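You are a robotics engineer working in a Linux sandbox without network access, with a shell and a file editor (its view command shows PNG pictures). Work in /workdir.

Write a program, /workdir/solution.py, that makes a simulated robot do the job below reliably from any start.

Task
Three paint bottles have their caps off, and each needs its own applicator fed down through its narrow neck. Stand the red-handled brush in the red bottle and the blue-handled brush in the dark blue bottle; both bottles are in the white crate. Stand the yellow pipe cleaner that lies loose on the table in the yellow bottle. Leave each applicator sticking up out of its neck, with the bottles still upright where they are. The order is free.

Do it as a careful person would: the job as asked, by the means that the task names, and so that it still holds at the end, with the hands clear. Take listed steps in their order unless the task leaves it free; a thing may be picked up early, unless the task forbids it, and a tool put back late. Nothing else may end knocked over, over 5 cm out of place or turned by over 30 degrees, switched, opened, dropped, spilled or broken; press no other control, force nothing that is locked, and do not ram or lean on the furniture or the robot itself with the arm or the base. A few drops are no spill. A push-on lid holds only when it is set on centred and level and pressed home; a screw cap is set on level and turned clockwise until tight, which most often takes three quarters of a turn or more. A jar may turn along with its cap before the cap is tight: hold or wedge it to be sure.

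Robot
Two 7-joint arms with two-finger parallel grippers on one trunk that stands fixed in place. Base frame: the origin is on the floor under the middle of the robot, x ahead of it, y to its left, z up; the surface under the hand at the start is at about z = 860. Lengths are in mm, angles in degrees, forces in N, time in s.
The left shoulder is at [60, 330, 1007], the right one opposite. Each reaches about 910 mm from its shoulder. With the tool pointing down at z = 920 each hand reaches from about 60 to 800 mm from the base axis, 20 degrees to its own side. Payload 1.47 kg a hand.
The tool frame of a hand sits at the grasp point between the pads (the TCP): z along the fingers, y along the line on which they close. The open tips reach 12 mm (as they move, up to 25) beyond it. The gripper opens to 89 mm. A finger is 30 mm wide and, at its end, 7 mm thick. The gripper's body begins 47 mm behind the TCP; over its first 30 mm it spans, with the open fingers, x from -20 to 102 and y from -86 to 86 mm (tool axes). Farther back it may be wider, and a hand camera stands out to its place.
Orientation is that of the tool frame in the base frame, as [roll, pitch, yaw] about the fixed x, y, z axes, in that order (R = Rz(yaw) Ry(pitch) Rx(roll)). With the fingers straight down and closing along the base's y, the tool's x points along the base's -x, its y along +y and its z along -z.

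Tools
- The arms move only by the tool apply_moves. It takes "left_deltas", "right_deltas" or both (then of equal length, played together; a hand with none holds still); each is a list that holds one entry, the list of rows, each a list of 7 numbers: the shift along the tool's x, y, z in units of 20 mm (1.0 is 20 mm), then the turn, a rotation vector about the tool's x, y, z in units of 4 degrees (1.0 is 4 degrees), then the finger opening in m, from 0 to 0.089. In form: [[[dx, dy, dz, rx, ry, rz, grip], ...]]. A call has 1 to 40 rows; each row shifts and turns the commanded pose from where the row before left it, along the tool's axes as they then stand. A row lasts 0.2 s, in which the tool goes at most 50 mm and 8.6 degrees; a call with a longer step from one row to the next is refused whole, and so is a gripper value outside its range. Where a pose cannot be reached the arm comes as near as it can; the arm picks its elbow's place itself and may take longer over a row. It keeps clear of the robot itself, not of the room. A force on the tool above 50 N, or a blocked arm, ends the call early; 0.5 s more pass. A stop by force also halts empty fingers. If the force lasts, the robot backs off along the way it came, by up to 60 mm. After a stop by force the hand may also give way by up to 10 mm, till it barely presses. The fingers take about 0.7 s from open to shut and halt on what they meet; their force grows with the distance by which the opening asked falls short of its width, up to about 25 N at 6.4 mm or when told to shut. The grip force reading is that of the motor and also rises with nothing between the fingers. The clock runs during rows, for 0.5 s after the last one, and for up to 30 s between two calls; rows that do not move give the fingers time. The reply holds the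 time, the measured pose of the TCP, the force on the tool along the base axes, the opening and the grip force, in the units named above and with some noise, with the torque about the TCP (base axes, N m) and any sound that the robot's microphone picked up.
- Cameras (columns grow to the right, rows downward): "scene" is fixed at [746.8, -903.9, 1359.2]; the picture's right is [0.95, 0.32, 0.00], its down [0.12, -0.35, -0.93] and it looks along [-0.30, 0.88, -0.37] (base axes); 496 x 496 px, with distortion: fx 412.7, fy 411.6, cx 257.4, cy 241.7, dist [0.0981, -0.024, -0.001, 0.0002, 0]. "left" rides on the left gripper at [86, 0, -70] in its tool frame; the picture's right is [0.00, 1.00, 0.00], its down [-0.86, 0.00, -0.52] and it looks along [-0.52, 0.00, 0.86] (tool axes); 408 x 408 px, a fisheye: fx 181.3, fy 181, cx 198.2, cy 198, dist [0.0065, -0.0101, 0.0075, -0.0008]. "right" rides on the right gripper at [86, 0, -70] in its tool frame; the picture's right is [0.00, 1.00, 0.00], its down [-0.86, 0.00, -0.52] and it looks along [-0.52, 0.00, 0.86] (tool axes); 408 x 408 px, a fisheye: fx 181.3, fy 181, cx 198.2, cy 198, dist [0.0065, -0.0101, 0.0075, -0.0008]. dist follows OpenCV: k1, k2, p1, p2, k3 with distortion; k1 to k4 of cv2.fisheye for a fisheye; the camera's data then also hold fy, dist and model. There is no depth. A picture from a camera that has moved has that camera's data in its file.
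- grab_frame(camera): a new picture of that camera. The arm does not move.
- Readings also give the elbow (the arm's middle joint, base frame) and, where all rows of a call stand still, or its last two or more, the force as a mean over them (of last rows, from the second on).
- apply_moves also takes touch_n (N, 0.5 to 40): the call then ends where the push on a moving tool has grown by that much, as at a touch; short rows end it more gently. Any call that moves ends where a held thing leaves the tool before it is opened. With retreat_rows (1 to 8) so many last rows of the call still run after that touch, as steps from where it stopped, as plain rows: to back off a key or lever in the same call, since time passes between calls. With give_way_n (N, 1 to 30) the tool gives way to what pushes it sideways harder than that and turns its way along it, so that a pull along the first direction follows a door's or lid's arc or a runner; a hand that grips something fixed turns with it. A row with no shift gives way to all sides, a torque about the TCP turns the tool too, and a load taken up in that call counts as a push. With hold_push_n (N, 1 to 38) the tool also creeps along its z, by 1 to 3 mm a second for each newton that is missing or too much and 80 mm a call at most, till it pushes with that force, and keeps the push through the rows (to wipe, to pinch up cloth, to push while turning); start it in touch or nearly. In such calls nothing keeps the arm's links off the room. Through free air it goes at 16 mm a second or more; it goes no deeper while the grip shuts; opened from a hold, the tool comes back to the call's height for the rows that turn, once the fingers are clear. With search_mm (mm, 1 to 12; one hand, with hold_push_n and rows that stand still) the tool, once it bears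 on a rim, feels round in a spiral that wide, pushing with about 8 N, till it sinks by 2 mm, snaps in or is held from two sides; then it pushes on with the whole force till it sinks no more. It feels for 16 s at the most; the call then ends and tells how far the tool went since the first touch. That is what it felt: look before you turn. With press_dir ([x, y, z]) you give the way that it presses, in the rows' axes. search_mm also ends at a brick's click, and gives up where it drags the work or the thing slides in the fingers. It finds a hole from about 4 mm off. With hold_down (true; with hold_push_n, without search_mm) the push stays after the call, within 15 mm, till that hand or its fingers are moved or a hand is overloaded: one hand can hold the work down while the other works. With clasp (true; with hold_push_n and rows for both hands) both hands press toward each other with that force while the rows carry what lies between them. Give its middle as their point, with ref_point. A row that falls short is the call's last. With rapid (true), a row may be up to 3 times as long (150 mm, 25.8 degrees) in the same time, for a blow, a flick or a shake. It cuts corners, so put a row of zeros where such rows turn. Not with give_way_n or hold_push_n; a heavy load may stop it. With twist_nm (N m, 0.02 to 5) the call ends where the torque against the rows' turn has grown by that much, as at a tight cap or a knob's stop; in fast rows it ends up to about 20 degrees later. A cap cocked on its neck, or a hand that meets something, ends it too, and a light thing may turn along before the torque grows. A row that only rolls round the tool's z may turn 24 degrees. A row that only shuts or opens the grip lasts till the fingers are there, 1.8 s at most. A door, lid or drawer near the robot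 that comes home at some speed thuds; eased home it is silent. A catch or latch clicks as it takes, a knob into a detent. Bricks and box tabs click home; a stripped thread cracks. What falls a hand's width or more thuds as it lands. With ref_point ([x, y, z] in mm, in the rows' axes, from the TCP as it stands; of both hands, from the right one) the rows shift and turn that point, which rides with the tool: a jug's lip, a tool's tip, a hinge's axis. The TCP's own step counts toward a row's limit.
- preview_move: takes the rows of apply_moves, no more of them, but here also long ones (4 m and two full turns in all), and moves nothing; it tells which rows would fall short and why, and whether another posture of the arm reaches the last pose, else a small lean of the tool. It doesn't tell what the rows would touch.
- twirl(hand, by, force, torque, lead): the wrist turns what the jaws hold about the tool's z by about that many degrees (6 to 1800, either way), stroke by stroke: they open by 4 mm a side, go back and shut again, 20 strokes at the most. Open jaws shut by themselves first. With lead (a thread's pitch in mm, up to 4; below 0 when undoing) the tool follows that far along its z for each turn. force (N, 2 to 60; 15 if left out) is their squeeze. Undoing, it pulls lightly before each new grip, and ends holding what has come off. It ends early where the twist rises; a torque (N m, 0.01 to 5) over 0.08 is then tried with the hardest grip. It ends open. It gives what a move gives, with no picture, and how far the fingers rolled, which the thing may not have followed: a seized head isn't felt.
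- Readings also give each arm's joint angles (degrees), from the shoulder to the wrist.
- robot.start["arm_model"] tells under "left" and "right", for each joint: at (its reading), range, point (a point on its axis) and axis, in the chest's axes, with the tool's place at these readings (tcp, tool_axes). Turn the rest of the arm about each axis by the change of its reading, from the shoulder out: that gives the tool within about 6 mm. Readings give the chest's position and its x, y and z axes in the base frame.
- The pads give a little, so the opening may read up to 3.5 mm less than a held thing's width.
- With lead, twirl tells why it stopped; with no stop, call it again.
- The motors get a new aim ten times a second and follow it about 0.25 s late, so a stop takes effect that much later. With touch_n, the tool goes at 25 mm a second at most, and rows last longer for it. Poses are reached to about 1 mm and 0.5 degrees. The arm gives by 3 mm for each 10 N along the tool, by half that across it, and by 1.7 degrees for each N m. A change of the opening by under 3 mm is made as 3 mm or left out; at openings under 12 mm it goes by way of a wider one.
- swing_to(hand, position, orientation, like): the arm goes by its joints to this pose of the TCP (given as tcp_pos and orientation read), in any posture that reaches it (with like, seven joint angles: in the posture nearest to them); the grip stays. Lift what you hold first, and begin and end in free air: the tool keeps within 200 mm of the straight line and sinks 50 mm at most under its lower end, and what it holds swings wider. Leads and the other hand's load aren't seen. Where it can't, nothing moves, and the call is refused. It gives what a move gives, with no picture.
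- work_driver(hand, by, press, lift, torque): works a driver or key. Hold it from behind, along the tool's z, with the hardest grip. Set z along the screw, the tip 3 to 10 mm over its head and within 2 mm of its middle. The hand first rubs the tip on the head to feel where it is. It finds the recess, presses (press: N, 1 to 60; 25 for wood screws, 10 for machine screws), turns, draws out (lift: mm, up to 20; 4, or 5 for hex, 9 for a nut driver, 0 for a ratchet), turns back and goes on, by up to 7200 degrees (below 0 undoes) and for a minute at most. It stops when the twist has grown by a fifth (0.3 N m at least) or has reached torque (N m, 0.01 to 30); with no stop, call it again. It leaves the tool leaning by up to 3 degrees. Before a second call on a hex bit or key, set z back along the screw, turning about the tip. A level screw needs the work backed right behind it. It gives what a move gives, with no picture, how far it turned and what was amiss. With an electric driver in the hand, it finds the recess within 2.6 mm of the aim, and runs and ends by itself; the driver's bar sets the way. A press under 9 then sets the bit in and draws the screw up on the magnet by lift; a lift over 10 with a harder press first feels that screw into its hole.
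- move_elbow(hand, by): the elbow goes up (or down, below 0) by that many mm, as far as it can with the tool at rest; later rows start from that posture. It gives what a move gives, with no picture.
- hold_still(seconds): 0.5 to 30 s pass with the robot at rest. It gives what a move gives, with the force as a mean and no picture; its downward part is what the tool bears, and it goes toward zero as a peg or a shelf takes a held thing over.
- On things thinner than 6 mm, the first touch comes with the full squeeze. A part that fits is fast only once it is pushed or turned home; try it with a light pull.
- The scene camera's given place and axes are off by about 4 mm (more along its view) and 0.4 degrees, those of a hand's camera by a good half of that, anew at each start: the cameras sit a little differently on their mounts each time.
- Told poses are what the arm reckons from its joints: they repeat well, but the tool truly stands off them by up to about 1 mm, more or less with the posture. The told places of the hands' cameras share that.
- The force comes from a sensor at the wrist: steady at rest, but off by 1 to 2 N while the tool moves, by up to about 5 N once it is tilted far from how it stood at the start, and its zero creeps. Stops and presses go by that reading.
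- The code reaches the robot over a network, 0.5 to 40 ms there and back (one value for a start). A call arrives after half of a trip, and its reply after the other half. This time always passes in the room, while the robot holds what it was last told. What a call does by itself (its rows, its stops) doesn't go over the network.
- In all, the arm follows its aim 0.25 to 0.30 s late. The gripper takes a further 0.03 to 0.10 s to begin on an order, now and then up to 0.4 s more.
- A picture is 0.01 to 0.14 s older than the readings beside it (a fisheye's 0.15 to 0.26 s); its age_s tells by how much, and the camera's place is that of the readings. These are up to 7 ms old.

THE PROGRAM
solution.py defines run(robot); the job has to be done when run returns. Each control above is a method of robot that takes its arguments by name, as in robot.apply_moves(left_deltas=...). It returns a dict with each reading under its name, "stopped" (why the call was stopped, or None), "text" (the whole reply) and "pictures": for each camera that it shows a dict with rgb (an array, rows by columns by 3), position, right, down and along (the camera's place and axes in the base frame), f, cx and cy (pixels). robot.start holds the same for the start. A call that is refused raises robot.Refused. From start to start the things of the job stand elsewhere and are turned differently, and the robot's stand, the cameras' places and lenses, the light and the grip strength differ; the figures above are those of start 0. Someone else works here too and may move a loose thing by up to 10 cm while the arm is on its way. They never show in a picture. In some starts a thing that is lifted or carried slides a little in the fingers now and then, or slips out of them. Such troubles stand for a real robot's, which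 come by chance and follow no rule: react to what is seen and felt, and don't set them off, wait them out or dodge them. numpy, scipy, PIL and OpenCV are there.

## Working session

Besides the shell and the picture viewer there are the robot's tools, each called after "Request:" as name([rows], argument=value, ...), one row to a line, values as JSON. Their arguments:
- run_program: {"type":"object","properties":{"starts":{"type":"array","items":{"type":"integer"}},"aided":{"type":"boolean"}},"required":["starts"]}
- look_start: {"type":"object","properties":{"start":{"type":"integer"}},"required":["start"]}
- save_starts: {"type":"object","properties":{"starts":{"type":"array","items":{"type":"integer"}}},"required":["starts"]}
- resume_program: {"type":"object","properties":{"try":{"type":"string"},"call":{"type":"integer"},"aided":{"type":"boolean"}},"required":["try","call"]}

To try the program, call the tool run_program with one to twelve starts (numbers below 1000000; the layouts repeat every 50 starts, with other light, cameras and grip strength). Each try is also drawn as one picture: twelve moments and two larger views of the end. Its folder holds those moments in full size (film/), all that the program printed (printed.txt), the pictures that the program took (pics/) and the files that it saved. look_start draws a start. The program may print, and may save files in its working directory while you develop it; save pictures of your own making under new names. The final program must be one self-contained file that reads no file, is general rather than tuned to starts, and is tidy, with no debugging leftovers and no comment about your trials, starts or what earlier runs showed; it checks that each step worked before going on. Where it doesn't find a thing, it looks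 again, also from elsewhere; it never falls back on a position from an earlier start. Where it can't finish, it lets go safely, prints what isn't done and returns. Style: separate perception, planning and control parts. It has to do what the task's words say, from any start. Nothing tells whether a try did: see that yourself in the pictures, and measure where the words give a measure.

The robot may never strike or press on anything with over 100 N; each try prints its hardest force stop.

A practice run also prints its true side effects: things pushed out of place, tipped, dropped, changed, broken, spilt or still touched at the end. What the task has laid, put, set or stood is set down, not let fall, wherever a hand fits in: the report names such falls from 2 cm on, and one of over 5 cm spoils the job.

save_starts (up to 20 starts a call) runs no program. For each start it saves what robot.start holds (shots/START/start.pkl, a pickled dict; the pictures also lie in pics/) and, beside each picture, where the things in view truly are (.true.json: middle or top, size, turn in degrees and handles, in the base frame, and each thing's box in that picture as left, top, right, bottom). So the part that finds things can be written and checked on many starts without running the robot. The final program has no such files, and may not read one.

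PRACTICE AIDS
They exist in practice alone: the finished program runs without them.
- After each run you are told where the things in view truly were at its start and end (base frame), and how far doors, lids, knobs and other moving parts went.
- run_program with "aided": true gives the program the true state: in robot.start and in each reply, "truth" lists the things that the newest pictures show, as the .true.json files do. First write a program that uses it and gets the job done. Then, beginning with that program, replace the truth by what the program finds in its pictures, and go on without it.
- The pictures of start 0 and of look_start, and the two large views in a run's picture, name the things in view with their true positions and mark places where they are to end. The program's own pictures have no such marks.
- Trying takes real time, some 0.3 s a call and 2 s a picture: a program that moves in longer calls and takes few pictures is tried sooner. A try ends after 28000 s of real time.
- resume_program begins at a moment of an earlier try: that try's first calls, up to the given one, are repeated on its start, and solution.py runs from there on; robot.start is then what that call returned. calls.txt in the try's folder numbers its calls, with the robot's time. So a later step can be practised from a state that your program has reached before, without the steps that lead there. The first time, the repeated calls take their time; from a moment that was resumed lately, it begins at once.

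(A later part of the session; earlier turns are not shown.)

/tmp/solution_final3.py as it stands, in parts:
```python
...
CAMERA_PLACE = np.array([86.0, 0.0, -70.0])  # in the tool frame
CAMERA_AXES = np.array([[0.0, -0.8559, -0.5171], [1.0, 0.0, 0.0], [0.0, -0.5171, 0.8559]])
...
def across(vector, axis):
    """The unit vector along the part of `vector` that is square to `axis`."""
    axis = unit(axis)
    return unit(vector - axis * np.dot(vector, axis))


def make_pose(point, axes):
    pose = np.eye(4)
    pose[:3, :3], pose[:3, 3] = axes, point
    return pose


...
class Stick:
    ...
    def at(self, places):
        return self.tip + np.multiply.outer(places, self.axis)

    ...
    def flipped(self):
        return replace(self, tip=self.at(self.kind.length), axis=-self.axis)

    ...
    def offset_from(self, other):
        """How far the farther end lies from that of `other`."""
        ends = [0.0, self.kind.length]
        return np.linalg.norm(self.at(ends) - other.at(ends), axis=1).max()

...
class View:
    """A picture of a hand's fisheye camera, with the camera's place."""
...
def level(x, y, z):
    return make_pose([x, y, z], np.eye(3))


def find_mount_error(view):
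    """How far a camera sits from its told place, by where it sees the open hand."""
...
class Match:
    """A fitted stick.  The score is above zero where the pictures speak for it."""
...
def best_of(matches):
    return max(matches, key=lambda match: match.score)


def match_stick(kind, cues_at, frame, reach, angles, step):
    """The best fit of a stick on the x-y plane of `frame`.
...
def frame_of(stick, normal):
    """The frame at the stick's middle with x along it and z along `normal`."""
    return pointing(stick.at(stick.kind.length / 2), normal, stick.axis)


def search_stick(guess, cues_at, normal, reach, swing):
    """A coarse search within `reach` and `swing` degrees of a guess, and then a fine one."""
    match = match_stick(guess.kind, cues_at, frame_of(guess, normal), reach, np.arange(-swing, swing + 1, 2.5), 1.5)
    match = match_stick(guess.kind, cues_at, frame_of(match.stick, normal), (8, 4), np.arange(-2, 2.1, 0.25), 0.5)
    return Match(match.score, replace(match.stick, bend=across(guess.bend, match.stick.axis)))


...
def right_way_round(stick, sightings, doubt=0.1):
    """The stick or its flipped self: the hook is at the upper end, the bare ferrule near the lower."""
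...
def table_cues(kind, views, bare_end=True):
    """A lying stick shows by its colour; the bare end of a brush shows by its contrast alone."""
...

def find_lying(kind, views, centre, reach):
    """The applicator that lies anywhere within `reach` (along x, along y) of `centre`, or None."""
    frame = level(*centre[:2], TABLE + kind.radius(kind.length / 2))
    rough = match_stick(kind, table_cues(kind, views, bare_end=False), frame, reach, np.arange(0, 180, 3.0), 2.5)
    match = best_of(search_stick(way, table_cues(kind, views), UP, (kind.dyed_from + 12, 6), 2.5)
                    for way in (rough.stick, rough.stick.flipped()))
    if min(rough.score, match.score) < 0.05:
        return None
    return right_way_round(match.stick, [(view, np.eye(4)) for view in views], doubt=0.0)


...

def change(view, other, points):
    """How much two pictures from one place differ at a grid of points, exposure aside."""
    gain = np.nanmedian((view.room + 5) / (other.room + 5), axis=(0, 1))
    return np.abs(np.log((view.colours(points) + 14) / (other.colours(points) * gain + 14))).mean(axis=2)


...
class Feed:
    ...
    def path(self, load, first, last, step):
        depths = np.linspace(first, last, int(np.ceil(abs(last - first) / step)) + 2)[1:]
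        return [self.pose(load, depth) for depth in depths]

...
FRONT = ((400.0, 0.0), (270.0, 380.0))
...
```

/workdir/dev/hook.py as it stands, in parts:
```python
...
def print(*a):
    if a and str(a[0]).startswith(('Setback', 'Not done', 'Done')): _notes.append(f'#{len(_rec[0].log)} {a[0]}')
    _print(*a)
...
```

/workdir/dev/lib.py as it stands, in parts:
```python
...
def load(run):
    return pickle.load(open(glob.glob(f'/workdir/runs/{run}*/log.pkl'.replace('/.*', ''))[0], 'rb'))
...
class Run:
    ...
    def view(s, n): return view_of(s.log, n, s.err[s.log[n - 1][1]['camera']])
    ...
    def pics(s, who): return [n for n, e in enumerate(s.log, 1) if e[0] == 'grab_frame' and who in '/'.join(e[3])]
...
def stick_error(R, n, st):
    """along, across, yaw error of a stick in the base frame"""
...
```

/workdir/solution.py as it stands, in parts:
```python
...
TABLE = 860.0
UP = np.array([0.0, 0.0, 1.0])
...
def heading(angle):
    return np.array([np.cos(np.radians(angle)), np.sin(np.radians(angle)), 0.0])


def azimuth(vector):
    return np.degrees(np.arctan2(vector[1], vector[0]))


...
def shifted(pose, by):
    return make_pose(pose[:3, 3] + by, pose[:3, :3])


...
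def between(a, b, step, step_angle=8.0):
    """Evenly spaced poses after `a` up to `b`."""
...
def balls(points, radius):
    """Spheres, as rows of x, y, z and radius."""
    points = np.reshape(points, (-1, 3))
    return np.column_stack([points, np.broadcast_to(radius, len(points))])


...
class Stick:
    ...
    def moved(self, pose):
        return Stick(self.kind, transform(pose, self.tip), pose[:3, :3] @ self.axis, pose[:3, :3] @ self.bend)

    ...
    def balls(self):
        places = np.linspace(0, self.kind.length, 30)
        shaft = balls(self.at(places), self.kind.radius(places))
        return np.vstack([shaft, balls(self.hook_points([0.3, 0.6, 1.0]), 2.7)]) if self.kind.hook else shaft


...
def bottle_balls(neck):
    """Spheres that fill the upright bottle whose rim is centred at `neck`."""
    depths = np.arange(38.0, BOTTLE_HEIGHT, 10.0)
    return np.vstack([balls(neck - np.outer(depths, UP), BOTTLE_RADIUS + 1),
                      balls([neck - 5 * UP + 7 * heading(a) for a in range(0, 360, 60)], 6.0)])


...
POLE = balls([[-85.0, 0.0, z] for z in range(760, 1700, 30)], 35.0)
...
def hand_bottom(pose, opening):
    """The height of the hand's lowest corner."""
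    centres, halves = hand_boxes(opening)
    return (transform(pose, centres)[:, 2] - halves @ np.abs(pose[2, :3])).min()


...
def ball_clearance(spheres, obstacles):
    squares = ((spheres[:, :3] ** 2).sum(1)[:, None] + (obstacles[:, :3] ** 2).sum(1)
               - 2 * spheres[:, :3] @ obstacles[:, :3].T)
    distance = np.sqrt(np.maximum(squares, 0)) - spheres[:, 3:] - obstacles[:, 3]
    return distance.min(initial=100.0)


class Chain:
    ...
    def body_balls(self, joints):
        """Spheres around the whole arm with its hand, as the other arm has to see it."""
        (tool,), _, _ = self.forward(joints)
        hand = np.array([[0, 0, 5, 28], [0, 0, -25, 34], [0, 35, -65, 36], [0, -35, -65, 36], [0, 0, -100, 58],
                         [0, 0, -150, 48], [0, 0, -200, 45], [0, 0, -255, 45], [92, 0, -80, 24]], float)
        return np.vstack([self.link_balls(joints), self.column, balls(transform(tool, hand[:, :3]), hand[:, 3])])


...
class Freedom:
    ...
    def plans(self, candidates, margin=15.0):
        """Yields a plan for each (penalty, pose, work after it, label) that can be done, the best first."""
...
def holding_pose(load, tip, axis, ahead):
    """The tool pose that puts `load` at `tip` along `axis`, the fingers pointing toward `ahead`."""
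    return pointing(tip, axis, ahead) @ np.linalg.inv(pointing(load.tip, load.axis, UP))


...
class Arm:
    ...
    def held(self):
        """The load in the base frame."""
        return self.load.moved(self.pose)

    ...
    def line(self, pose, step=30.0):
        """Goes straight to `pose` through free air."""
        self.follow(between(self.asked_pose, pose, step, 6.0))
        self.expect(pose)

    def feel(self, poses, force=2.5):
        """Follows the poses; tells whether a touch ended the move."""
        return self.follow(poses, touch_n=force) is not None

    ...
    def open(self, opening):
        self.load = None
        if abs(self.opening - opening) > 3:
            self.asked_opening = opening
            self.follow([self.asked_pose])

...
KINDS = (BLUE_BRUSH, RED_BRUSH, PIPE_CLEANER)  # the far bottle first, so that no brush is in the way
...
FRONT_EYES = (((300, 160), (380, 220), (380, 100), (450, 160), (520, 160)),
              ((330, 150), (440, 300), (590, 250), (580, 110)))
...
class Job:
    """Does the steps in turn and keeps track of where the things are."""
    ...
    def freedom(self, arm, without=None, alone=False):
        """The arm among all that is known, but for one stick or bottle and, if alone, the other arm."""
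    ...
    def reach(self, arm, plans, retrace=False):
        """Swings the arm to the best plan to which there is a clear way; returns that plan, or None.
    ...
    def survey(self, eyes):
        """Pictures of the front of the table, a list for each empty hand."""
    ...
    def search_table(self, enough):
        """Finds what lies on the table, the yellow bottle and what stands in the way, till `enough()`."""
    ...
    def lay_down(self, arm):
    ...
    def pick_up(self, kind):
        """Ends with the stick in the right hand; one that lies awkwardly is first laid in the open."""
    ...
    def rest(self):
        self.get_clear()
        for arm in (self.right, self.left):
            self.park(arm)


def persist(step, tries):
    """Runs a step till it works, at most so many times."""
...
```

View /workdir/v/lean130.png

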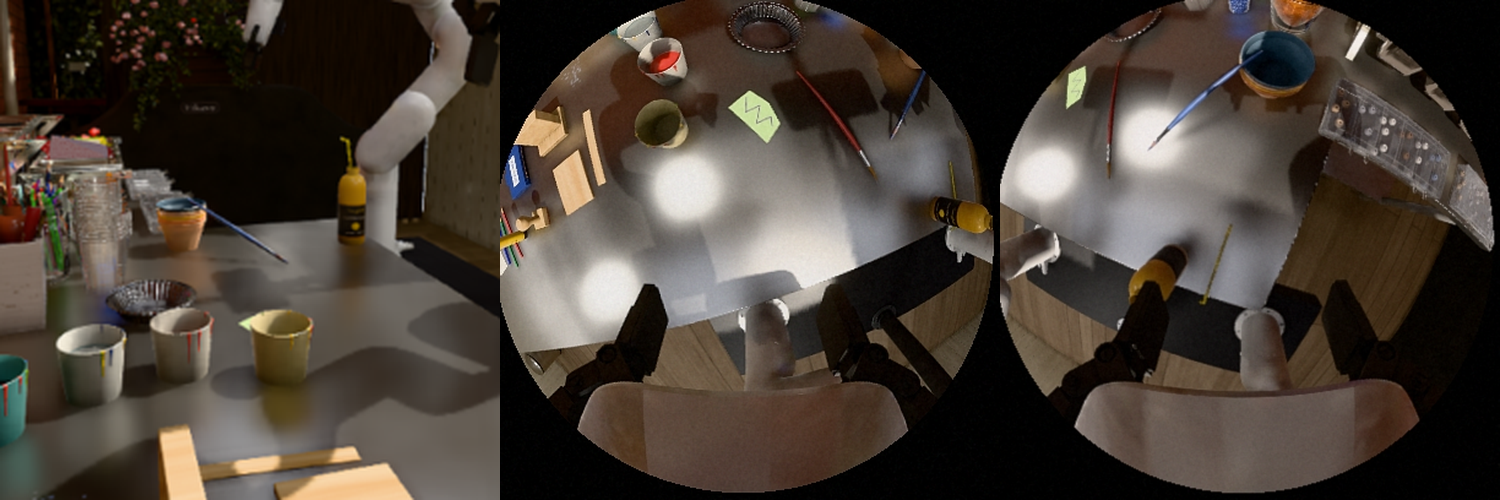

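```bash
cd /workdir && cat dev/lib.py; cat runs/029_start130/pics/065_right.json; ls runs/*/seen.pkl | wc -l; ls runs/029_start130/pics/*.png | wc -l; sed -n 1,30p dev/score.py
```

```text
import glob, pickle, sys, numpy as np
src = ''.join(open(f).read() for f in sorted(glob.glob('/workdir/src/*.py')))
open('/tmp/srcall.py','w').write(src)
sys.path.insert(0,'/tmp')
import importlib, srcall
from srcall import *
np.set_printoptions(precision=1, suppress=True, linewidth=170)
def load(run):
    return pickle.load(open(glob.glob(f'/workdir/runs/{run}*/log.pkl'.replace('/.*', ''))[0], 'rb'))
def pose_of(r, side):
    return make_pose(r[side + '_tcp_pos'], Rotation.from_euler('xyz', r[side + '_orientation'], degrees=True).as_matrix())
def view_of(log, n, err=np.zeros(3)):
    e = log[n - 1]; side = e[1]['camera']
    r = [x[2] for x in log[:n] if isinstance(x[2], dict) and side + '_tcp_pos' in x[2]][-1]
    return View(e[2]['pictures'][side], pose_of(r, side), r[side + '_opening'], err)
def save(name, ims, cols=None, sc=1):
    ims = [np.asarray(i) for i in ims]
    ims = [np.dstack([i] * 3) if i.ndim == 2 else i for i in ims]
    ims = [cv2.resize(np.clip(i, 0, 255).astype(np.uint8), None, fx=sc, fy=sc, interpolation=cv2.INTER_LINEAR) for i in ims]
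    cols = cols or len(ims); h = max(i.shape[0] for i in ims) + 2; w = max(i.shape[1] for i in ims) + 2; rows = (len(ims) + cols - 1) // cols
    c = np.zeros((rows * h, cols * w, 3), np.uint8)
    for k, i in enumerate(ims): c[k // cols * h:k // cols * h + i.shape[0], k % cols * w:k % cols * w + i.shape[1]] = i
    cv2.imwrite('/workdir/v/' + name + '.png', c[:, :, ::-1])
def readings_at(log, n):
    return [x[2] for x in log[:n] if isinstance(x[2], dict) and 'left_tcp_pos' in x[2]][-1]
class Run:
    def __init__(s, run):
        s.start, s.log = load(run); s.err = {}
        for n, e in enumerate(s.log, 1):
            if e[0] == 'grab_frame' and e[1]['camera'] not in s.err: s.err[e[1]['camera']] = find_mount_error(view_of(s.log, n))
    def view(s, n): return view_of(s.log, n, s.err[s.log[n - 1][1]['camera']])
    def pose(s, n, side): return pose_of(readings_at(s.log, n), side)
    def truth(s, n, name=None): return [t for t in s.log[n - 1][2].get('truth', []) if name in (None, t['name'])]
    def pics(s, who): return [n for n, e in enumerate(s.log, 1) if e[0] == 'grab_frame' and who in '/'.join(e[3])]
KIND = {k.name: k for k in KINDS}
def thaw(R, x):
    if isinstance(x, tuple) and x and isinstance(x[0], str) and x[0][0] == '@':
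        if x[0] == '@view': return R.view(x[1])
        if x[0] == '@kind': return KIND[x[1]]
        if x[0] == '@stick': return Stick(KIND[x[1]], *x[2:])
        if x[0] == '@match': return Match(x[1], thaw(R, x[2]))
    if isinstance(x, list): return [thaw(R, y) for y in x]
    return x
def seen_of(run): return pickle.load(open(glob.glob(f'/workdir/runs/{run}*/seen.pkl'.replace('/.*', ''))[0], 'rb'))
def truth_near(R, n, name, near):
    ts = [t for k in (n, n - 1) for t in R.truth(k, name)][:None if not R.truth(n, name) else len(R.truth(n, name))]
    return min(ts, key=lambda t: np.linalg.norm(np.array(t.get('centre', t.get('top'))) - near), default=None)
def stick_error(R, n, st):
    """along, across, yaw error of a stick in the base frame"""
    c = st.at(83.5) + 9 * st.bend if st.kind.hook else st.at(112.5)
    t = truth_near(R, n, 'pipe cleaner' if st.kind.hook else 'art brush', c)
    if t is None: return None
    d = c - t['centre']; a = d @ st.axis
    if abs(st.axis[2]) < .3: e = ((azimuth(st.axis) - t['yaw']) % 360 - 180) if not st.kind.hook else np.nan
    else: e = (azimuth(st.bend) - t["yaw"] - 78 + 180) % 360 - 180 if st.kind.hook else np.nan
    tilt = angle_between(st.axis, UP) - (t['tilt'] if st.kind.hook else 90 - t['tilt'])
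    return a, np.linalg.norm(d - a * st.axis), e, tilt
def neck_truth(R, n, colour):
    for k in range(n, 0, -1):
        if isinstance(R.log[k - 1][2], dict) and (t := R.truth(k, 'paint ' + colour)): return np.array(t[0]['top']) + 142 * UP
{"position": [380.1, -170.4, 1199.9], "right": [0.3425, -0.9396, 0.0003], "down": [-0.9018, -0.3287, 0.2805], "along": [-0.2635, -0.0963, -0.9599], "f": 181.3, "cx": 198.2, "cy": 198.0, "fy": 181.0, "dist": [0.0065, -0.0101, 0.0075, -0.0008], "model": "fisheye", "age_s": 0.187}74
162
"""score.py [-r] names runs...: compares perception results with the truth; -r recomputes them with src."""
import sys; sys.path.insert(0, '/workdir/dev')
from lib import *
import srcall as S
redo = '-r' in sys.argv; args = [a for a in sys.argv[1:] if a[0] != '-']
names = args[0].split(','); runs = [os.path.basename(d) for a in args[1:] for d in sorted(glob.glob(f'/workdir/runs/{a}*'))] if (os := __import__('os')) else None
only = [a[2:] for a in sys.argv if a.startswith('-k')]
scores = []
def spy(f):
    def g(*a, **k):
        r = f(*a, **k); scores.append(r.score if isinstance(r, Match) else r[1]); return r
    return g
S.search_stick = spy(S.search_stick)
_ns = S.neck_scores
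def ns(*a):
    r = _ns(*a); scores.append(r[0].max()); return r
S.neck_scores = ns
fmt = lambda e: 'no truth' if e is None else 'along %5.1f across %4.1f yaw %5.0f tilt %4.1f' % e
for run in runs:
    R = Run(run + '/../' + run) if False else Run(run + '/.')
    for name, n, a, r, who in seen_of(run + '/.'):
        if name not in names and names != ['all']: continue
        a = thaw(R, a); r = thaw(R, r); scores.clear()
        what = a[0] if isinstance(a[0], str) else a[0].name if isinstance(a[0], Kind) else a[0].kind.name if isinstance(a[0], Stick) else ''
        if only and only[0] not in what: continue
        if redo: r = getattr(S, name)(*a)
        if isinstance(r, Match): scores.append(r.score); r = r.stick
        out = str(r)
        if name in ('find_lying', 'confirm_lying') and r: out = fmt(stick_error(R, n, r))
        elif name in ('find_held', 'right_way_round', 'fit_hook') and r: out = fmt(stick_error(R, n, r.moved(a[1][-1][1]))) + ' | guess ' + fmt(stick_error(R, n, a[0].moved(a[1][-1][1])))
```

```bash
cd /workdir && cat > dev/props.py <<'E'

# ---- practice only: props the applicators on other things, then takes both surveys
def run(robot):
    job = Job(robot)
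    truth = {t['name']: t for t in robot.start['truth']}
    seed = int(sum(np.abs(truth['paint yellow']['top'])) * 10) + SEED
    rng = np.random.default_rng(seed)
    off = np.array(truth['scribbled scrap']['centre']) - [474, 159, 860]; off[2] = 0
    bottle = np.array(truth['paint yellow']['top']) * [1, 1, 0]
    supports = {'bowls': (off + [543, -203, 0], 42, 76), 'pot': (off + [500, 295, 0], 33, 61),
                'box': (off + [520, -345, 0], 25, 33), 'dish': (off + [624, 87, 0], 45, 25)}
    names = list(rng.permutation(list(supports)))
    job.search_table(lambda: len(job.lying) == 3)
    for kind, name in zip(KINDS, names):
        centre, radius, height = supports[name]
        persist(lambda: job.pick_up(kind), 3)
        arm = job.right
        if not arm.load: continue
        cands = []
        for k in range(40):
            out = heading(azimuth(np.array([330., 0, 0]) - centre) + rng.uniform(-45, 45))
            rim = centre + radius * out + (TABLE + height + 7) * UP
            span = rng.uniform(0.68, 0.9) * kind.length
            pitch = np.arcsin((height + 2) / span)
            up = -out * np.cos(pitch) + np.sin(pitch) * UP
            low = rim - span * up
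            tip, axis = (low, up) if rng.random() < .5 or kind.hook else (low + kind.length * up, -up)
            pose = holding_pose(arm.load, tip, axis, -UP)
            pose = shifted(pose, max(TABLE + 3 - hand_bottom(pose, 30), 0) * UP)
            above = shifted(pose, 215 * UP)
            if ball_clearance(arm.load.moved(pose).balls(), np.vstack([bottle_balls(job.necks['yellow'])] + [s.balls() for s in job.lying.values()])) > 10:
                cands.append((k, above, between(above, pose, 40), pose))
        fr = job.freedom(arm); fr = replace(fr, obstacles=np.vstack([POLE, bottle_balls(job.necks['yellow']), job.left.chain.body_balls(job.left.joints)]))
        plan = job.reach(arm, fr.plans(cands, 8.0))
        if not plan:
            print('Setback: no way to', name); job.lay_down(arm); continue
        arm.feel(between(arm.pose, plan.label, 5.0))
        print('Setback (note):', kind.name, 'on', name, np.round(arm.held.tip), np.round(arm.held.axis, 2))
        arm.open(34); arm.line(shifted(arm.pose, 200 * UP))
    job.rest()
    print('Setback (note): resume here')
    job.lying = {}
    for eyes in FRONT_EYES: job.survey(eyes)
SEED = 0
E
cat src/*.py dev/props.py dev/hook.py > solution.py
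```

```text
(no output)
```

Request:
run_program(starts=[1,14,27,32,38], aided=true)

```text
start 1: the program ran to its end; ended at 166 s after 98 calls; force stops 0; side effects: none; picture: runs/030_start1/film.png
truly, at the start (base frame, mm): art brush middle [284.0, -117.0, 865.0], turned -79.0 degrees; paint red top [800.0, -13.0, 871.0], turned 180.0 degrees; art brush middle [372.0, 10.0, 865.0], turned 74.0 degrees; pipe cleaner middle [226.0, -272.0, 855.0], turned 90.0 degrees; paint yellow top [425.0, -259.0, 864.0], turned -66.0 degrees; scribbled scrap middle [474.0, 109.0, 860.0], turned -152.0 degrees; mixing pot middle [500.0, 245.0, 890.0], turned 180.0 degrees; paint bottle middle [425.0, -259.0, 933.0], turned -66.0 degrees; paint pot middle [605.0, 212.0, 890.0], turned 180.0 degrees; foil dish middle [624.0, 37.0, 872.0], turned 180.0 degrees; paint bowl middle [543.0, -253.0, 918.0], turned 180.0 degrees; paint bowl middle [543.0, -253.0, 910.0], turned 180.0 degrees; paint bowl middle [543.0, -253.0, 903.0], turned 180.0 degrees; paint bowl middle [543.0, -253.0, 895.0], turned 180.0 degrees; small plastic cup middle [690.0, -74.0, 987.0], turned 180.0 degrees; small plastic cup middle [690.0, -74.0, 983.0], turned 180.0 degrees
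truly, at the end (base frame, mm): art brush middle [556.0, -293.0, 865.0], turned -149.0 degrees; paint red top [800.0, -13.0, 871.0], turned 180.0 degrees; art brush middle [461.0, 145.0, 898.0], turned 76.0 degrees; pipe cleaner middle [536.0, -177.0, 908.0], turned -173.0 degrees; paint yellow top [425.0, -259.0, 864.0], turned -66.0 degrees; small plastic cup middle [690.0, -74.0, 987.0], turned 180.0 degrees; small plastic cup middle [690.0, -74.0, 983.0], turned 180.0 degrees; small plastic cup middle [690.0, -74.0, 979.0], turned 180.0 degrees; mixing pot middle [500.0, 245.0, 890.0], turned 180.0 degrees; small plastic cup middle [690.0, -74.0, 976.0], turned 180.0 degrees; small plastic cup middle [690.0, -74.0, 972.0], turned 180.0 degrees; small plastic cup middle [690.0, -74.0, 969.0], turned 180.0 degrees; small plastic cup middle [690.0, -74.0, 965.0], turned 180.0 degrees; paint pot middle [605.0, 212.0, 890.0], turned 180.0 degrees; small plastic cup middle [690.0, -74.0, 962.0], turned 180.0 degrees; small plastic cup middle [690.0, -74.0, 958.0], turned 180.0 degrees
truly, parts that move: left snap tab of the clear bead box turns from 0 (shut) to 60 (open) degrees: -0 at the start, -0 to -0 on the way, -0 at the end; right snap tab of the clear bead box turns from 0 (shut) to 60 (open) degrees: -0 at the start, -0 to -0 on the way, -0 at the end; clear bead box lid turns from 0 (shut) to 100 (open) degrees: -0 at the start, -0 to -0 on the way, -0 at the end
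                                                                                                                                                                                                                                                                                                                                                                                                                                                                                                                                                                                                                                                                                                                                                                                                                                                                                                                                                                                                                                                                                                                                                                                                                                                                                                                                                                                                                                                                                                                                                                                                                                                                                                                                                                                                                                                                                                                                                                                                                                                                                                                                                                                                                                                                                                                                                                                                                                                                                              
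#31 Setback (note):
#45 Setback (note):
#60 Setback (note):
#63 Setback (note): resume here
cpu 15.4

start 14: the program crashed; ended at 0 s after 0 calls; force stops 0; side effects: none; picture: runs/030_start14/film.png
truly, at the start (base frame, mm): art brush middle [405.0, 11.0, 865.0], turned -172.0 degrees; paint red top [800.0, 87.0, 871.0], turned 180.0 degrees; art brush middle [231.0, -25.0, 865.0], turned -70.0 degrees; paint blue top [848.0, 124.0, 871.0], turned 180.0 degrees; pipe cleaner middle [226.0, -172.0, 855.0], turned 90.0 degrees; paint yellow top [394.0, -211.0, 864.0], turned 46.0 degrees; paint bottle middle [394.0, -211.0, 933.0], turned 46.0 degrees; left snap tab of the clear bead box middle [488.0, -313.0, 890.0], turned to -0.0 degrees (shut 0.0, open 60.0); paint bowl middle [543.0, -153.0, 918.0], turned 180.0 degrees; paint bowl middle [543.0, -153.0, 910.0], turned 180.0 degrees; paint bowl middle [543.0, -153.0, 903.0], turned 180.0 degrees; paint bowl middle [543.0, -153.0, 895.0], turned 180.0 degrees; paint bowl middle [543.0, -153.0, 888.0], turned 180.0 degrees; wooden bead middle [577.0, -262.0, 869.0], turned 180.0 degrees; clear bead box lid middle [545.0, -381.0, 892.0], turned to -0.0 degrees (shut 0.0, open 100.0); clear bead box middle [544.0, -381.0, 875.0], turned -179.0 degrees
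truly, at the end (base frame, mm): art brush middle [405.0, 11.0, 865.0], turned -172.0 degrees; paint red top [800.0, 87.0, 871.0], turned 180.0 degrees; art brush middle [231.0, -25.0, 865.0], turned -70.0 degrees; paint blue top [848.0, 124.0, 871.0], turned 180.0 degrees; pipe cleaner middle [226.0, -172.0, 855.0], turned 90.0 degrees; paint yellow top [394.0, -211.0, 864.0], turned 46.0 degrees; paint bottle middle [394.0, -211.0, 933.0], turned 46.0 degrees; left snap tab of the clear bead box middle [488.0, -313.0, 890.0], turned to -0.0 degrees (shut 0.0, open 60.0); paint bowl middle [543.0, -153.0, 918.0], turned 180.0 degrees; paint bowl middle [543.0, -153.0, 910.0], turned 180.0 degrees; paint bowl middle [543.0, -153.0, 903.0], turned 180.0 degrees; paint bowl middle [543.0, -153.0, 895.0], turned 180.0 degrees; paint bowl middle [543.0, -153.0, 888.0], turned 180.0 degrees; wooden bead middle [577.0, -262.0, 869.0], turned 180.0 degrees; clear bead box lid middle [545.0, -381.0, 892.0], turned to -0.0 degrees (shut 0.0, open 100.0); clear bead box middle [544.0, -381.0, 875.0], turned -179.0 degrees
truly, parts that move: left snap tab of the clear bead box turns from 0 (shut) to 60 (open) degrees: -0 at the start, -0 to -0 on the way, -0 at the end; clear bead box lid turns from 0 (shut) to 100 (open) degrees: -0 at the start, -0 to -0 on the way, -0 at the end
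                                                                                                                                                                                                                                                                                                                                                                                                                                                                                                                                                                                                                                                                                                                                                                                                                                                                                                                                                                                                                                                                                                                                                                                                                                                                                                                                                                                                                                                                                                                                                                                                                                                                                                                                                                                                                                                                                                                                                                                                                                           

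cpu 0.0
Traceback (most recent call last):
  File "solution.py", line 1661, in run
    try: _run(rec)
         ~~~~^^^^^
  File "solution.py", line 1575, in run
    off = np.array(truth['scribbled scrap']['centre']) - [474, 159, 860]; off[2] = 0
                   ~~~~~^^^^^^^^^^^^^^^^^^^
KeyError: 'scribbled scrap'

start 27: the program ran to its end; ended at 170 s after 99 calls; force stops 0; side effects: none; picture: runs/030_start27/film.png
truly, at the start (base frame, mm): art brush middle [234.0, -40.0, 865.0], turned -88.0 degrees; paint red top [800.0, 87.0, 871.0], turned 180.0 degrees; art brush middle [369.0, 132.0, 865.0], turned -7.0 degrees; paint blue top [848.0, 124.0, 871.0], turned 180.0 degrees; pipe cleaner middle [226.0, -172.0, 855.0], turned 90.0 degrees; paint yellow top [348.0, -83.0, 864.0], turned 0.0 degrees; paint bottle middle [348.0, -83.0, 933.0], turned 0.0 degrees; scribbled scrap middle [474.0, 209.0, 860.0], turned -152.0 degrees; paint bowl middle [543.0, -153.0, 918.0], turned 180.0 degrees; paint bowl middle [543.0, -153.0, 910.0], turned 180.0 degrees; paint bowl middle [543.0, -153.0, 903.0], turned 180.0 degrees; paint bowl middle [543.0, -153.0, 895.0], turned 180.0 degrees; paint bowl middle [543.0, -153.0, 888.0], turned 180.0 degrees; left snap tab of the clear bead box middle [488.0, -313.0, 890.0], turned to -0.0 degrees (shut 0.0, open 60.0); mixing pot middle [500.0, 345.0, 890.0], turned 180.0 degrees; foil dish middle [624.0, 137.0, 872.0], turned 180.0 degrees
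truly, at the end (base frame, mm): art brush middle [419.0, 263.0, 897.0], turned 48.0 degrees; paint red top [800.0, 87.0, 871.0], turned 180.0 degrees; art brush middle [464.0, -67.0, 912.0], turned -48.0 degrees; paint blue top [848.0, 124.0, 871.0], turned 180.0 degrees; pipe cleaner middle [592.0, 73.0, 875.0], turned -24.0 degrees; paint yellow top [348.0, -83.0, 864.0], turned 0.0 degrees; paint bowl middle [545.0, -155.0, 918.0], turned 180.0 degrees; paint bowl middle [544.0, -154.0, 910.0], turned 180.0 degrees; paint bowl middle [543.0, -154.0, 903.0], turned 180.0 degrees; paint bowl middle [543.0, -153.0, 895.0], turned 180.0 degrees; paint bowl middle [543.0, -153.0, 888.0], turned 180.0 degrees; craft feather middle [667.0, -160.0, 931.0], turned 147.0 degrees; craft feather middle [675.0, -159.0, 937.0], turned 151.0 degrees; craft feather middle [666.0, -162.0, 929.0], turned 147.0 degrees; small plastic cup middle [690.0, 26.0, 987.0], turned 180.0 degrees; craft feather middle [671.0, -125.0, 919.0], turned 41.0 degrees
truly, parts that move: left snap tab of the clear bead box turns from 0 (shut) to 60 (open) degrees: -0 at the start, -0 to -0 on the way, -0 at the end; right snap tab of the clear bead box turns from 0 (shut) to 60 (open) degrees: -0 at the start, -0 to -0 on the way, -0 at the end; clear bead box lid turns from 0 (shut) to 100 (open) degrees: -0 at the start, -0 to -0 on the way, -0 at the end
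                                                                                                                                                                                                                                                                                                                                                                                                                                                                                                                                                                                                                                                                                                                                                                                                                                                                                                                                                                                                                                                                                                                                                                                                                                                                                                                                                                                                                                                                                                                                                                                                                                                                                                                                                                                                                                                                                                                                                                                                                                                                                                                                                                                                                                                                                                                                                                                                                                                                                              
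#31 Setback (note):
#46 Setback (note):
#61 Setback (note):
#64 Setback (note): resume here
cpu 16.3

start 32: the program ran to its end; ended at 160 s after 99 calls; force stops 0; side effects: none; picture: runs/030_start32/film.png
truly, at the start (base frame, mm): art brush middle [321.0, 35.0, 865.0], turned 180.0 degrees; paint red top [850.0, 87.0, 871.0], turned 180.0 degrees; art brush middle [421.0, 119.0, 865.0], turned 12.0 degrees; paint blue top [898.0, 124.0, 871.0], turned 180.0 degrees; pipe cleaner middle [276.0, -172.0, 855.0], turned 90.0 degrees; paint yellow top [475.0, -64.0, 864.0], turned -66.0 degrees; paint bottle middle [475.0, -64.0, 933.0], turned -66.0 degrees; scribbled scrap middle [524.0, 209.0, 860.0], turned -152.0 degrees; paint bowl middle [593.0, -153.0, 918.0], turned 180.0 degrees; paint bowl middle [593.0, -153.0, 910.0], turned 180.0 degrees; paint bowl middle [593.0, -153.0, 903.0], turned 180.0 degrees; paint bowl middle [593.0, -153.0, 895.0], turned 180.0 degrees; paint bowl middle [593.0, -153.0, 888.0], turned 180.0 degrees; mixing pot middle [550.0, 345.0, 890.0], turned 180.0 degrees; left snap tab of the clear bead box middle [538.0, -313.0, 890.0], turned to -0.0 degrees (shut 0.0, open 60.0); foil dish middle [674.0, 137.0, 872.0], turned 180.0 degrees
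truly, at the end (base frame, mm): art brush middle [488.0, -179.0, 914.0], turned -166.0 degrees; paint red top [850.0, 87.0, 871.0], turned 180.0 degrees; art brush middle [378.0, 120.0, 865.0], turned 0.0 degrees; paint blue top [898.0, 124.0, 871.0], turned 180.0 degrees; pipe cleaner middle [519.0, -269.0, 880.0], turned -124.0 degrees; paint yellow top [475.0, -64.0, 864.0], turned -66.0 degrees; paint bottle middle [475.0, -64.0, 933.0], turned -66.0 degrees; paint bowl middle [594.0, -153.0, 918.0], turned -180.0 degrees; paint bowl middle [593.0, -153.0, 910.0], turned -180.0 degrees; paint bowl middle [593.0, -153.0, 903.0], turned -180.0 degrees; paint bowl middle [593.0, -153.0, 895.0], turned -180.0 degrees; scribbled scrap middle [524.0, 209.0, 860.0], turned -152.0 degrees; paint bowl middle [593.0, -153.0, 888.0], turned 180.0 degrees; mixing pot middle [550.0, 345.0, 890.0], turned 180.0 degrees; craft feather middle [717.0, -160.0, 931.0], turned 147.0 degrees; craft feather middle [716.0, -162.0, 929.0], turned 147.0 degrees
truly, parts that move: left snap tab of the clear bead box turns from 0 (shut) to 60 (open) degrees: -0 at the start, -0 to -0 on the way, -0 at the end; right snap tab of the clear bead box turns from 0 (shut) to 60 (open) degrees: -0 at the start, -0 to -0 on the way, -0 at the end; clear bead box lid turns from 0 (shut) to 100 (open) degrees: -0 at the start, -0 to -0 on the way, -0 at the end; left snap tab of the frosted bead box turns from 0 (shut) to 60 (open) degrees: -0 at the start, -0 to -0 on the way, -0 at the end
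                                                                                                                                                                                                                                                                                                                                                                                                                                                                                                                                                                                                                                                                                                                                                                                                                                                                                                                                                                                                                                                                                                                                                                                                                                                                                                                                                                                                                                                                                                                                                                                                                                                                                                                                                                                                                                                                                                                                                                                                                                                                                                                                                                                                                                                                                                                                                                                                                                                                                           
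#28 Setback: no way to
#46 Setback (note):
#61 Setback (note):
#64 Setback (note): resume here
cpu 15.0

start 38: the program ran to its end; ended at 163 s after 98 calls; force stops 0; side effects: none; picture: runs/030_start38/film.png
truly, at the start (base frame, mm): art brush middle [240.0, -141.0, 865.0], turned -151.0 degrees; paint red top [800.0, -13.0, 871.0], turned 180.0 degrees; art brush middle [316.0, 17.0, 865.0], turned 173.0 degrees; paint blue top [848.0, 24.0, 871.0], turned -180.0 degrees; pipe cleaner middle [226.0, -272.0, 855.0], turned 90.0 degrees; paint yellow top [486.0, 10.0, 864.0], turned 41.0 degrees; paint bottle middle [486.0, 10.0, 933.0], turned 41.0 degrees; scribbled scrap middle [474.0, 109.0, 860.0], turned -152.0 degrees; mixing pot middle [500.0, 245.0, 890.0], turned 180.0 degrees; paint bowl middle [543.0, -253.0, 918.0], turned -180.0 degrees; paint pot middle [605.0, 212.0, 890.0], turned 180.0 degrees; paint bowl middle [543.0, -253.0, 910.0], turned -180.0 degrees; paint bowl middle [543.0, -253.0, 903.0], turned -180.0 degrees; paint bowl middle [543.0, -253.0, 895.0], turned -180.0 degrees; foil dish middle [624.0, 37.0, 872.0], turned -180.0 degrees; paint bowl middle [543.0, -253.0, 888.0], turned -180.0 degrees
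truly, at the end (base frame, mm): art brush middle [432.0, 156.0, 897.0], turned -128.0 degrees; paint red top [800.0, -13.0, 871.0], turned 180.0 degrees; art brush middle [461.0, -178.0, 914.0], turned 143.0 degrees; paint blue top [848.0, 24.0, 871.0], turned -180.0 degrees; pipe cleaner middle [531.0, -295.0, 863.0], turned 116.0 degrees; paint yellow top [486.0, 10.0, 864.0], turned 41.0 degrees; paint bottle middle [486.0, 10.0, 933.0], turned 41.0 degrees; small plastic cup middle [690.0, -74.0, 987.0], turned -180.0 degrees; small plastic cup middle [690.0, -74.0, 983.0], turned -180.0 degrees; small plastic cup middle [690.0, -74.0, 979.0], turned -180.0 degrees; small plastic cup middle [690.0, -74.0, 976.0], turned -180.0 degrees; mixing pot middle [500.0, 245.0, 890.0], turned 180.0 degrees; small plastic cup middle [690.0, -74.0, 972.0], turned -180.0 degrees; small plastic cup middle [690.0, -74.0, 969.0], turned -180.0 degrees; small plastic cup middle [690.0, -74.0, 965.0], turned -180.0 degrees; paint pot middle [605.0, 212.0, 890.0], turned 180.0 degrees
truly, parts that move: left snap tab of the clear bead box turns from 0 (shut) to 60 (open) degrees: -0 at the start, -0 to -0 on the way, -0 at the end; clear bead box lid turns from 0 (shut) to 100 (open) degrees: -0 at the start, -0 to -0 on the way, -0 at the end; right snap tab of the clear bead box turns from 0 (shut) to 60 (open) degrees: -0 at the start, -0 to -0 on the way, -0 at the end
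                                                                                                                                                                                                                                                                                                                                                                                                                                                                                                                                                                                                                                                                                                                                                                                                                                                                                                                                                                                                                                                                                                                                                                                                                                                                                                                                                                                                                                                                                                                                                                                                                                                                                                                                                                                                                                                                                                                                                                                                                                                                                                                                                                                                                                                                                                                                                                                                                                                                                              
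#31 Setback (note):
#46 Setback (note):
#60 Setback (note):
#63 Setback (note): resume here
cpu 15.6
```

```bash
cd /workdir && cp /tmp/solution_final3.py solution.py && cp -r src /tmp/src_final3 && python3 - <<'E'
import re
p='src/b_perception.py'; s=open(p).read()
old=s[s.index('def find_lying('):s.index('def change(')]
new='''def upper_side(stick):
    return across(UP, stick.axis)


def match_either_way(rough, views):
    """Fits the whole stick to a rough match of its coloured part, which may be either way round."""
    kind = rough.stick.kind
    match = best_of(search_stick(way, table_cues(kind, views), upper_side(way), (kind.dyed_from + 12, 6), 2.5)
                    for way in (rough.stick, rough.stick.flipped()))
    return Match(min(rough.score, match.score), match.stick)


def match_flat(kind, views, frame, reach):
    """The best fit of a stick that lies on the x-y plane of `frame`."""
    cues_at = table_cues(kind, views, bare_end=False)
    return match_either_way(match_stick(kind, cues_at, frame, reach, np.arange(0, 180, 3.0), 2.5), views)


def match_propped(kind, views, frame, reach):
    """The best fit of a stick that other things hold up over `frame`: as from above, then from the side."""
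    cues_at = table_cues(kind, views, bare_end=False)

    def from_above(points):
        layers = [cues_at(points + height * UP)[0] for height in np.arange(0.0, 110.0, 6.0)]
        return [(np.fmax.reduce([image for image, _, _ in layers]), *layers[0][1:])]

    match = match_stick(kind, from_above, frame, reach, np.arange(0, 180, 3.0), 2.5)
    upright = shifted(frame_of(match.stick, np.cross(match.stick.axis, UP)), 45 * UP)
    match = match_stick(kind, cues_at, upright, (50, 50), np.arange(-50, 51, 2.5), 2.5)
    for _ in range(2):
        match = search_stick(match.stick, cues_at, upper_side(match.stick), (30, 10), 5)
        match = search_stick(match.stick, cues_at, np.cross(match.stick.axis, UP), (30, 10), 5)
    return match_either_way(match, views)


def find_lying(kind, views, centre, reach):
    """The applicator that lies anywhere within `reach` (along x, along y) of `centre`, or None."""
    frame = level(*centre[:2], TABLE + kind.radius(kind.length / 2))
    match = match_flat(kind, views, frame, reach)
    if match.score < 0.05:
        return None
    return right_way_round(match.stick, [(view, np.eye(4)) for view in views], doubt=0.0)


def confirm_lying(stick, view):
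    """The stick as seen from close by, if it still lies about where it was, or None."""
    match = search_stick(stick, table_cues(stick.kind, [view]), upper_side(stick), (100, 8), 5)
    if match.score < 0.03 or match.stick.offset_from(stick) > 25:
        return None
    return right_way_round(match.stick, [(view, np.eye(4))]) if stick.kind.hook else match.stick


'''
open(p,'w').write(s.replace(old,new))
E
cat > dev/propped.py <<'E'
import sys,os,json,time; sys.path.insert(0,'/workdir/dev')
from lib import *
from PIL import Image
def folder_views(d, first, last):
    out=[]; err={}
    for f in sorted(glob.glob(d+'/pics/*_[lr]*.json')):
        n=int(os.path.basename(f)[:3]); side=f.split('_')[-1][:-5]
        if side in err and not first<=n<=last or n==0: continue
        p=json.load(open(f)); p['rgb']=np.array(Image.open(f[:-5]+'.png').convert('RGB'))
        R=np.column_stack([p['right'],p['down'],p['along']])@CAMERA_AXES.T
        tool=make_pose(np.array(p['position'])-R@CAMERA_PLACE,R)
        if side not in err: err[side]=find_mount_error(View(p,tool,88.9,np.zeros(3)))
        if first<=n<=last: out.append(View(p,tool,88.9,err[side]))
    return out
def cases():
    for d in sorted(glob.glob('/workdir/runs/03[01]_*')):
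        R=Run(os.path.basename(d)+'/.')
        ns=R.pics('survey')[-17:]
        if ns: yield os.path.basename(d), [R.view(n) for n in ns], R, ns
    yield '130', folder_views('/workdir/runs/029_start130',55,91), None, None
def tell(m,R,ns):
    st=m.stick; c=st.at(st.kind.length/2); e=None
    if R:
        es=[e for n in ns if (e:=stick_error(R,n,st))]
        e=min(es,key=lambda e:abs(e[0])+e[1]) if es else None
    return f"{m.score:5.2f} {np.round(c)} az {azimuth(st.axis):4.0f} pitch {np.degrees(np.arcsin(st.axis[2])):3.0f}"+(' err %5.1f %4.1f %4.0f'%e[:3] if e else '')
if __name__=='__main__':
  for name,views,R,ns in cases():
    for kind in KINDS:
        fr=level(*FRONT[0],TABLE+kind.radius(kind.length/2))
        for vs in (views[:9],views):
            t=time.time(); a=match_flat(kind,vs,fr,FRONT[1]); b=match_propped(kind,vs,fr,FRONT[1])
            print(name[-7:],kind.colour[:3],len(vs),'flat',tell(a,R,ns),'| propped',tell(b,R,ns),f'{time.time()-t:.0f}s',flush=True)
E
python3 dev/propped.py
```

```text
_start1 blu 9 flat  0.08 [468. 146. 864.] az -107 pitch   0 err  -3.2 34.3   -3 | propped -0.02 [463. 143. 899.] az   76 pitch  22 err  -1.2  3.3  nan 8s
_start1 blu 17 flat -0.01 [468. 145. 864.] az -107 pitch   0 err  -1.6 34.4   -3 | propped  0.04 [464. 145. 897.] az   76 pitch  20 err   0.6  2.9  nan 13s
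_start1 red 9 flat -0.24 [ -12. -134.  864.] az -104 pitch   0 err 388.9 389.3   -0 | propped  0.14 [ 734. -175.  917.] az  163 pitch  52 err -41.5 215.8  nan 8s
_start1 red 17 flat -0.04 [ 900. -115.  864.] az   20 pitch   0 err 384.1 48.2  -11 | propped  0.31 [ 819. -118.  944.] az  167 pitch  46 err -92.3 312.1  nan 14s
_start1 yel 9 flat -0.22 [ 780. -212.  863.] az  -77 pitch   0 err  98.3 235.9  nan | propped  0.43 [ 706. -127.  994.] az   -0 pitch -43 err  72.1 183.5    2 6s
_start1 yel 17 flat  0.08 [ 566. -171.  863.] az  120 pitch   0 err  -2.0 61.7  nan | propped  0.22 [ 538. -170.  912.] az   94 pitch -39 err  10.5  9.8  -81 10s
start27 blu 9 flat  0.02 [487. -58. 864.] az  -35 pitch   0 err  13.8 52.1 -167 | propped  0.25 [774. -45. 903.] az   14 pitch -49 err 205.6 232.6  nan 8s
start27 blu 17 flat -0.04 [880.  45. 864.] az   33 pitch   0 err 409.8 141.3  -99 | propped  0.13 [466. -68. 909.] az  132 pitch -27 err  -0.4  3.4  nan 13s
start27 red 9 flat  0.08 [ 772. -253.  864.] az  180 pitch   0 err -309.3 189.4   48 | propped  0.35 [712. -99. 953.] az -178 pitch  52 err -119.0 223.5  nan 8s
start27 red 17 flat  0.00 [865. -34. 864.] az  -34 pitch   0 err 315.9 253.7 -166 | propped  0.14 [423. 263. 897.] az -132 pitch -18 err  -2.3  2.6  nan 13s
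start27 yel 9 flat -0.20 [ 773. -111.  863.] az  102 pitch   0 err -210.0 140.1  nan | propped -0.04 [590.  64. 876.] az   61 pitch  14 err  -0.1  7.0  nan 5s
start27 yel 17 flat -0.22 [ 766. -115.  863.] az   98 pitch   0 err -201.4 149.5  nan | propped -0.08 [592.  68. 877.] az -118 pitch -15 err  11.9  7.4  nan 9s
start32 blu 9 flat  0.31 [380. 119. 864.] az -179 pitch   0 err  -1.5  1.0    1 | propped  0.30 [799. -47. 832.] az   12 pitch -52 err 270.0 219.8  nan 8s
start32 blu 17 flat  0.27 [379. 119. 864.] az -179 pitch   0 err  -1.5  1.3    1 | propped  0.21 [379. 120. 861.] az -180 pitch  -0 err  -0.5  3.5    0 13s
start32 red 9 flat  0.10 [ 532. -185.  864.] az    6 pitch   0 err  42.7 50.8   -8 | propped  0.12 [ 666.  -98. 1031.] az    5 pitch -49 err  33.3 225.4  nan 8s
start32 red 17 flat -0.16 [ 831. -153.  864.] az  109 pitch   0 err -88.5 336.6   95 | propped -0.01 [ 493. -178.  913.] az   14 pitch  30 err   3.4  3.6  nan 13s
start32 yel 9 flat  0.27 [ 514. -266.  863.] az  144 pitch   0 err  13.9 26.3  nan | propped -0.00 [ 484. -239. 1046.] az  149 pitch  52 err 166.9 64.7  -76 6s
start32 yel 17 flat  0.21 [ 515. -267.  863.] az  144 pitch   0 err  12.9 26.3  nan | propped -0.10 [ 523. -267.  885.] az  148 pitch -16 err   4.2  6.7  nan 9s
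start38 blu 9 flat  0.02 [ 522. -212.  864.] az  -35 pitch   0 err  69.7 50.3    2 | propped  0.13 [ 696. -185.  968.] az  -22 pitch -50 err  99.6 220.2  nan 8s
start38 blu 17 flat -0.16 [ 826. -427.  864.] az  -76 pitch   0 err 331.0 296.7  -39 | propped -0.01 [ 465. -181.  910.] az  143 pitch -29 err  -2.7  5.9  nan 13s
start38 red 9 flat -0.20 [ 21. -11. 864.] az  106 pitch   0 err -47.3 442.3   54 | propped  0.00 [437. 158. 896.] az   51 pitch  20 err   4.2  3.7  nan 8s
start38 red 17 flat -0.03 [ 904. -169.  864.] az   14 pitch   0 err 432.6 107.4   50 | propped  0.01 [436. 157. 895.] az   51 pitch  19 err   2.8  3.7  nan 14s
start38 yel 9 flat -0.24 [ 766. -229.  863.] az  106 pitch   0 err   4.2 244.5  nan | propped  0.39 [ 688. -125. 1015.] az  178 pitch  47 err  16.9 270.8   72 6s
start38 yel 17 flat -0.27 [ 768. -239.  863.] az  106 pitch   0 err  -5.6 243.7  nan | propped  0.03 [ 778. -148. 1003.] az  147 pitch  35 err -16.1 311.7   41 10s
130 blu 9 flat -0.04 [477. -63. 864.] az  -28 pitch   0 | propped  0.02 [ 647. -136.  970.] az  150 pitch  44 8s
130 blu 15 flat -0.12 [ 816. -233.  864.] az  103 pitch   0 | propped  0.07 [747. -49. 856.] az -170 pitch  42 12s
130 red 9 flat  0.37 [425.  86. 864.] az   19 pitch   0 | propped  0.19 [425.  86. 864.] az   19 pitch  -0 8s
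130 red 15 flat  0.33 [426.  86. 864.] az   19 pitch   0 | propped  0.18 [425.  86. 863.] az   19 pitch  -0 12s
130 yel 9 flat  0.15 [ 234. -172.  863.] az -179 pitch   0 | propped  0.33 [677. -16. 935.] az  162 pitch  45 6s
130 yel 15 flat  0.18 [ 234. -172.  863.] az -179 pitch   0 | propped  0.15 [694. -12. 999.] az  164 pitch  41 9s
```

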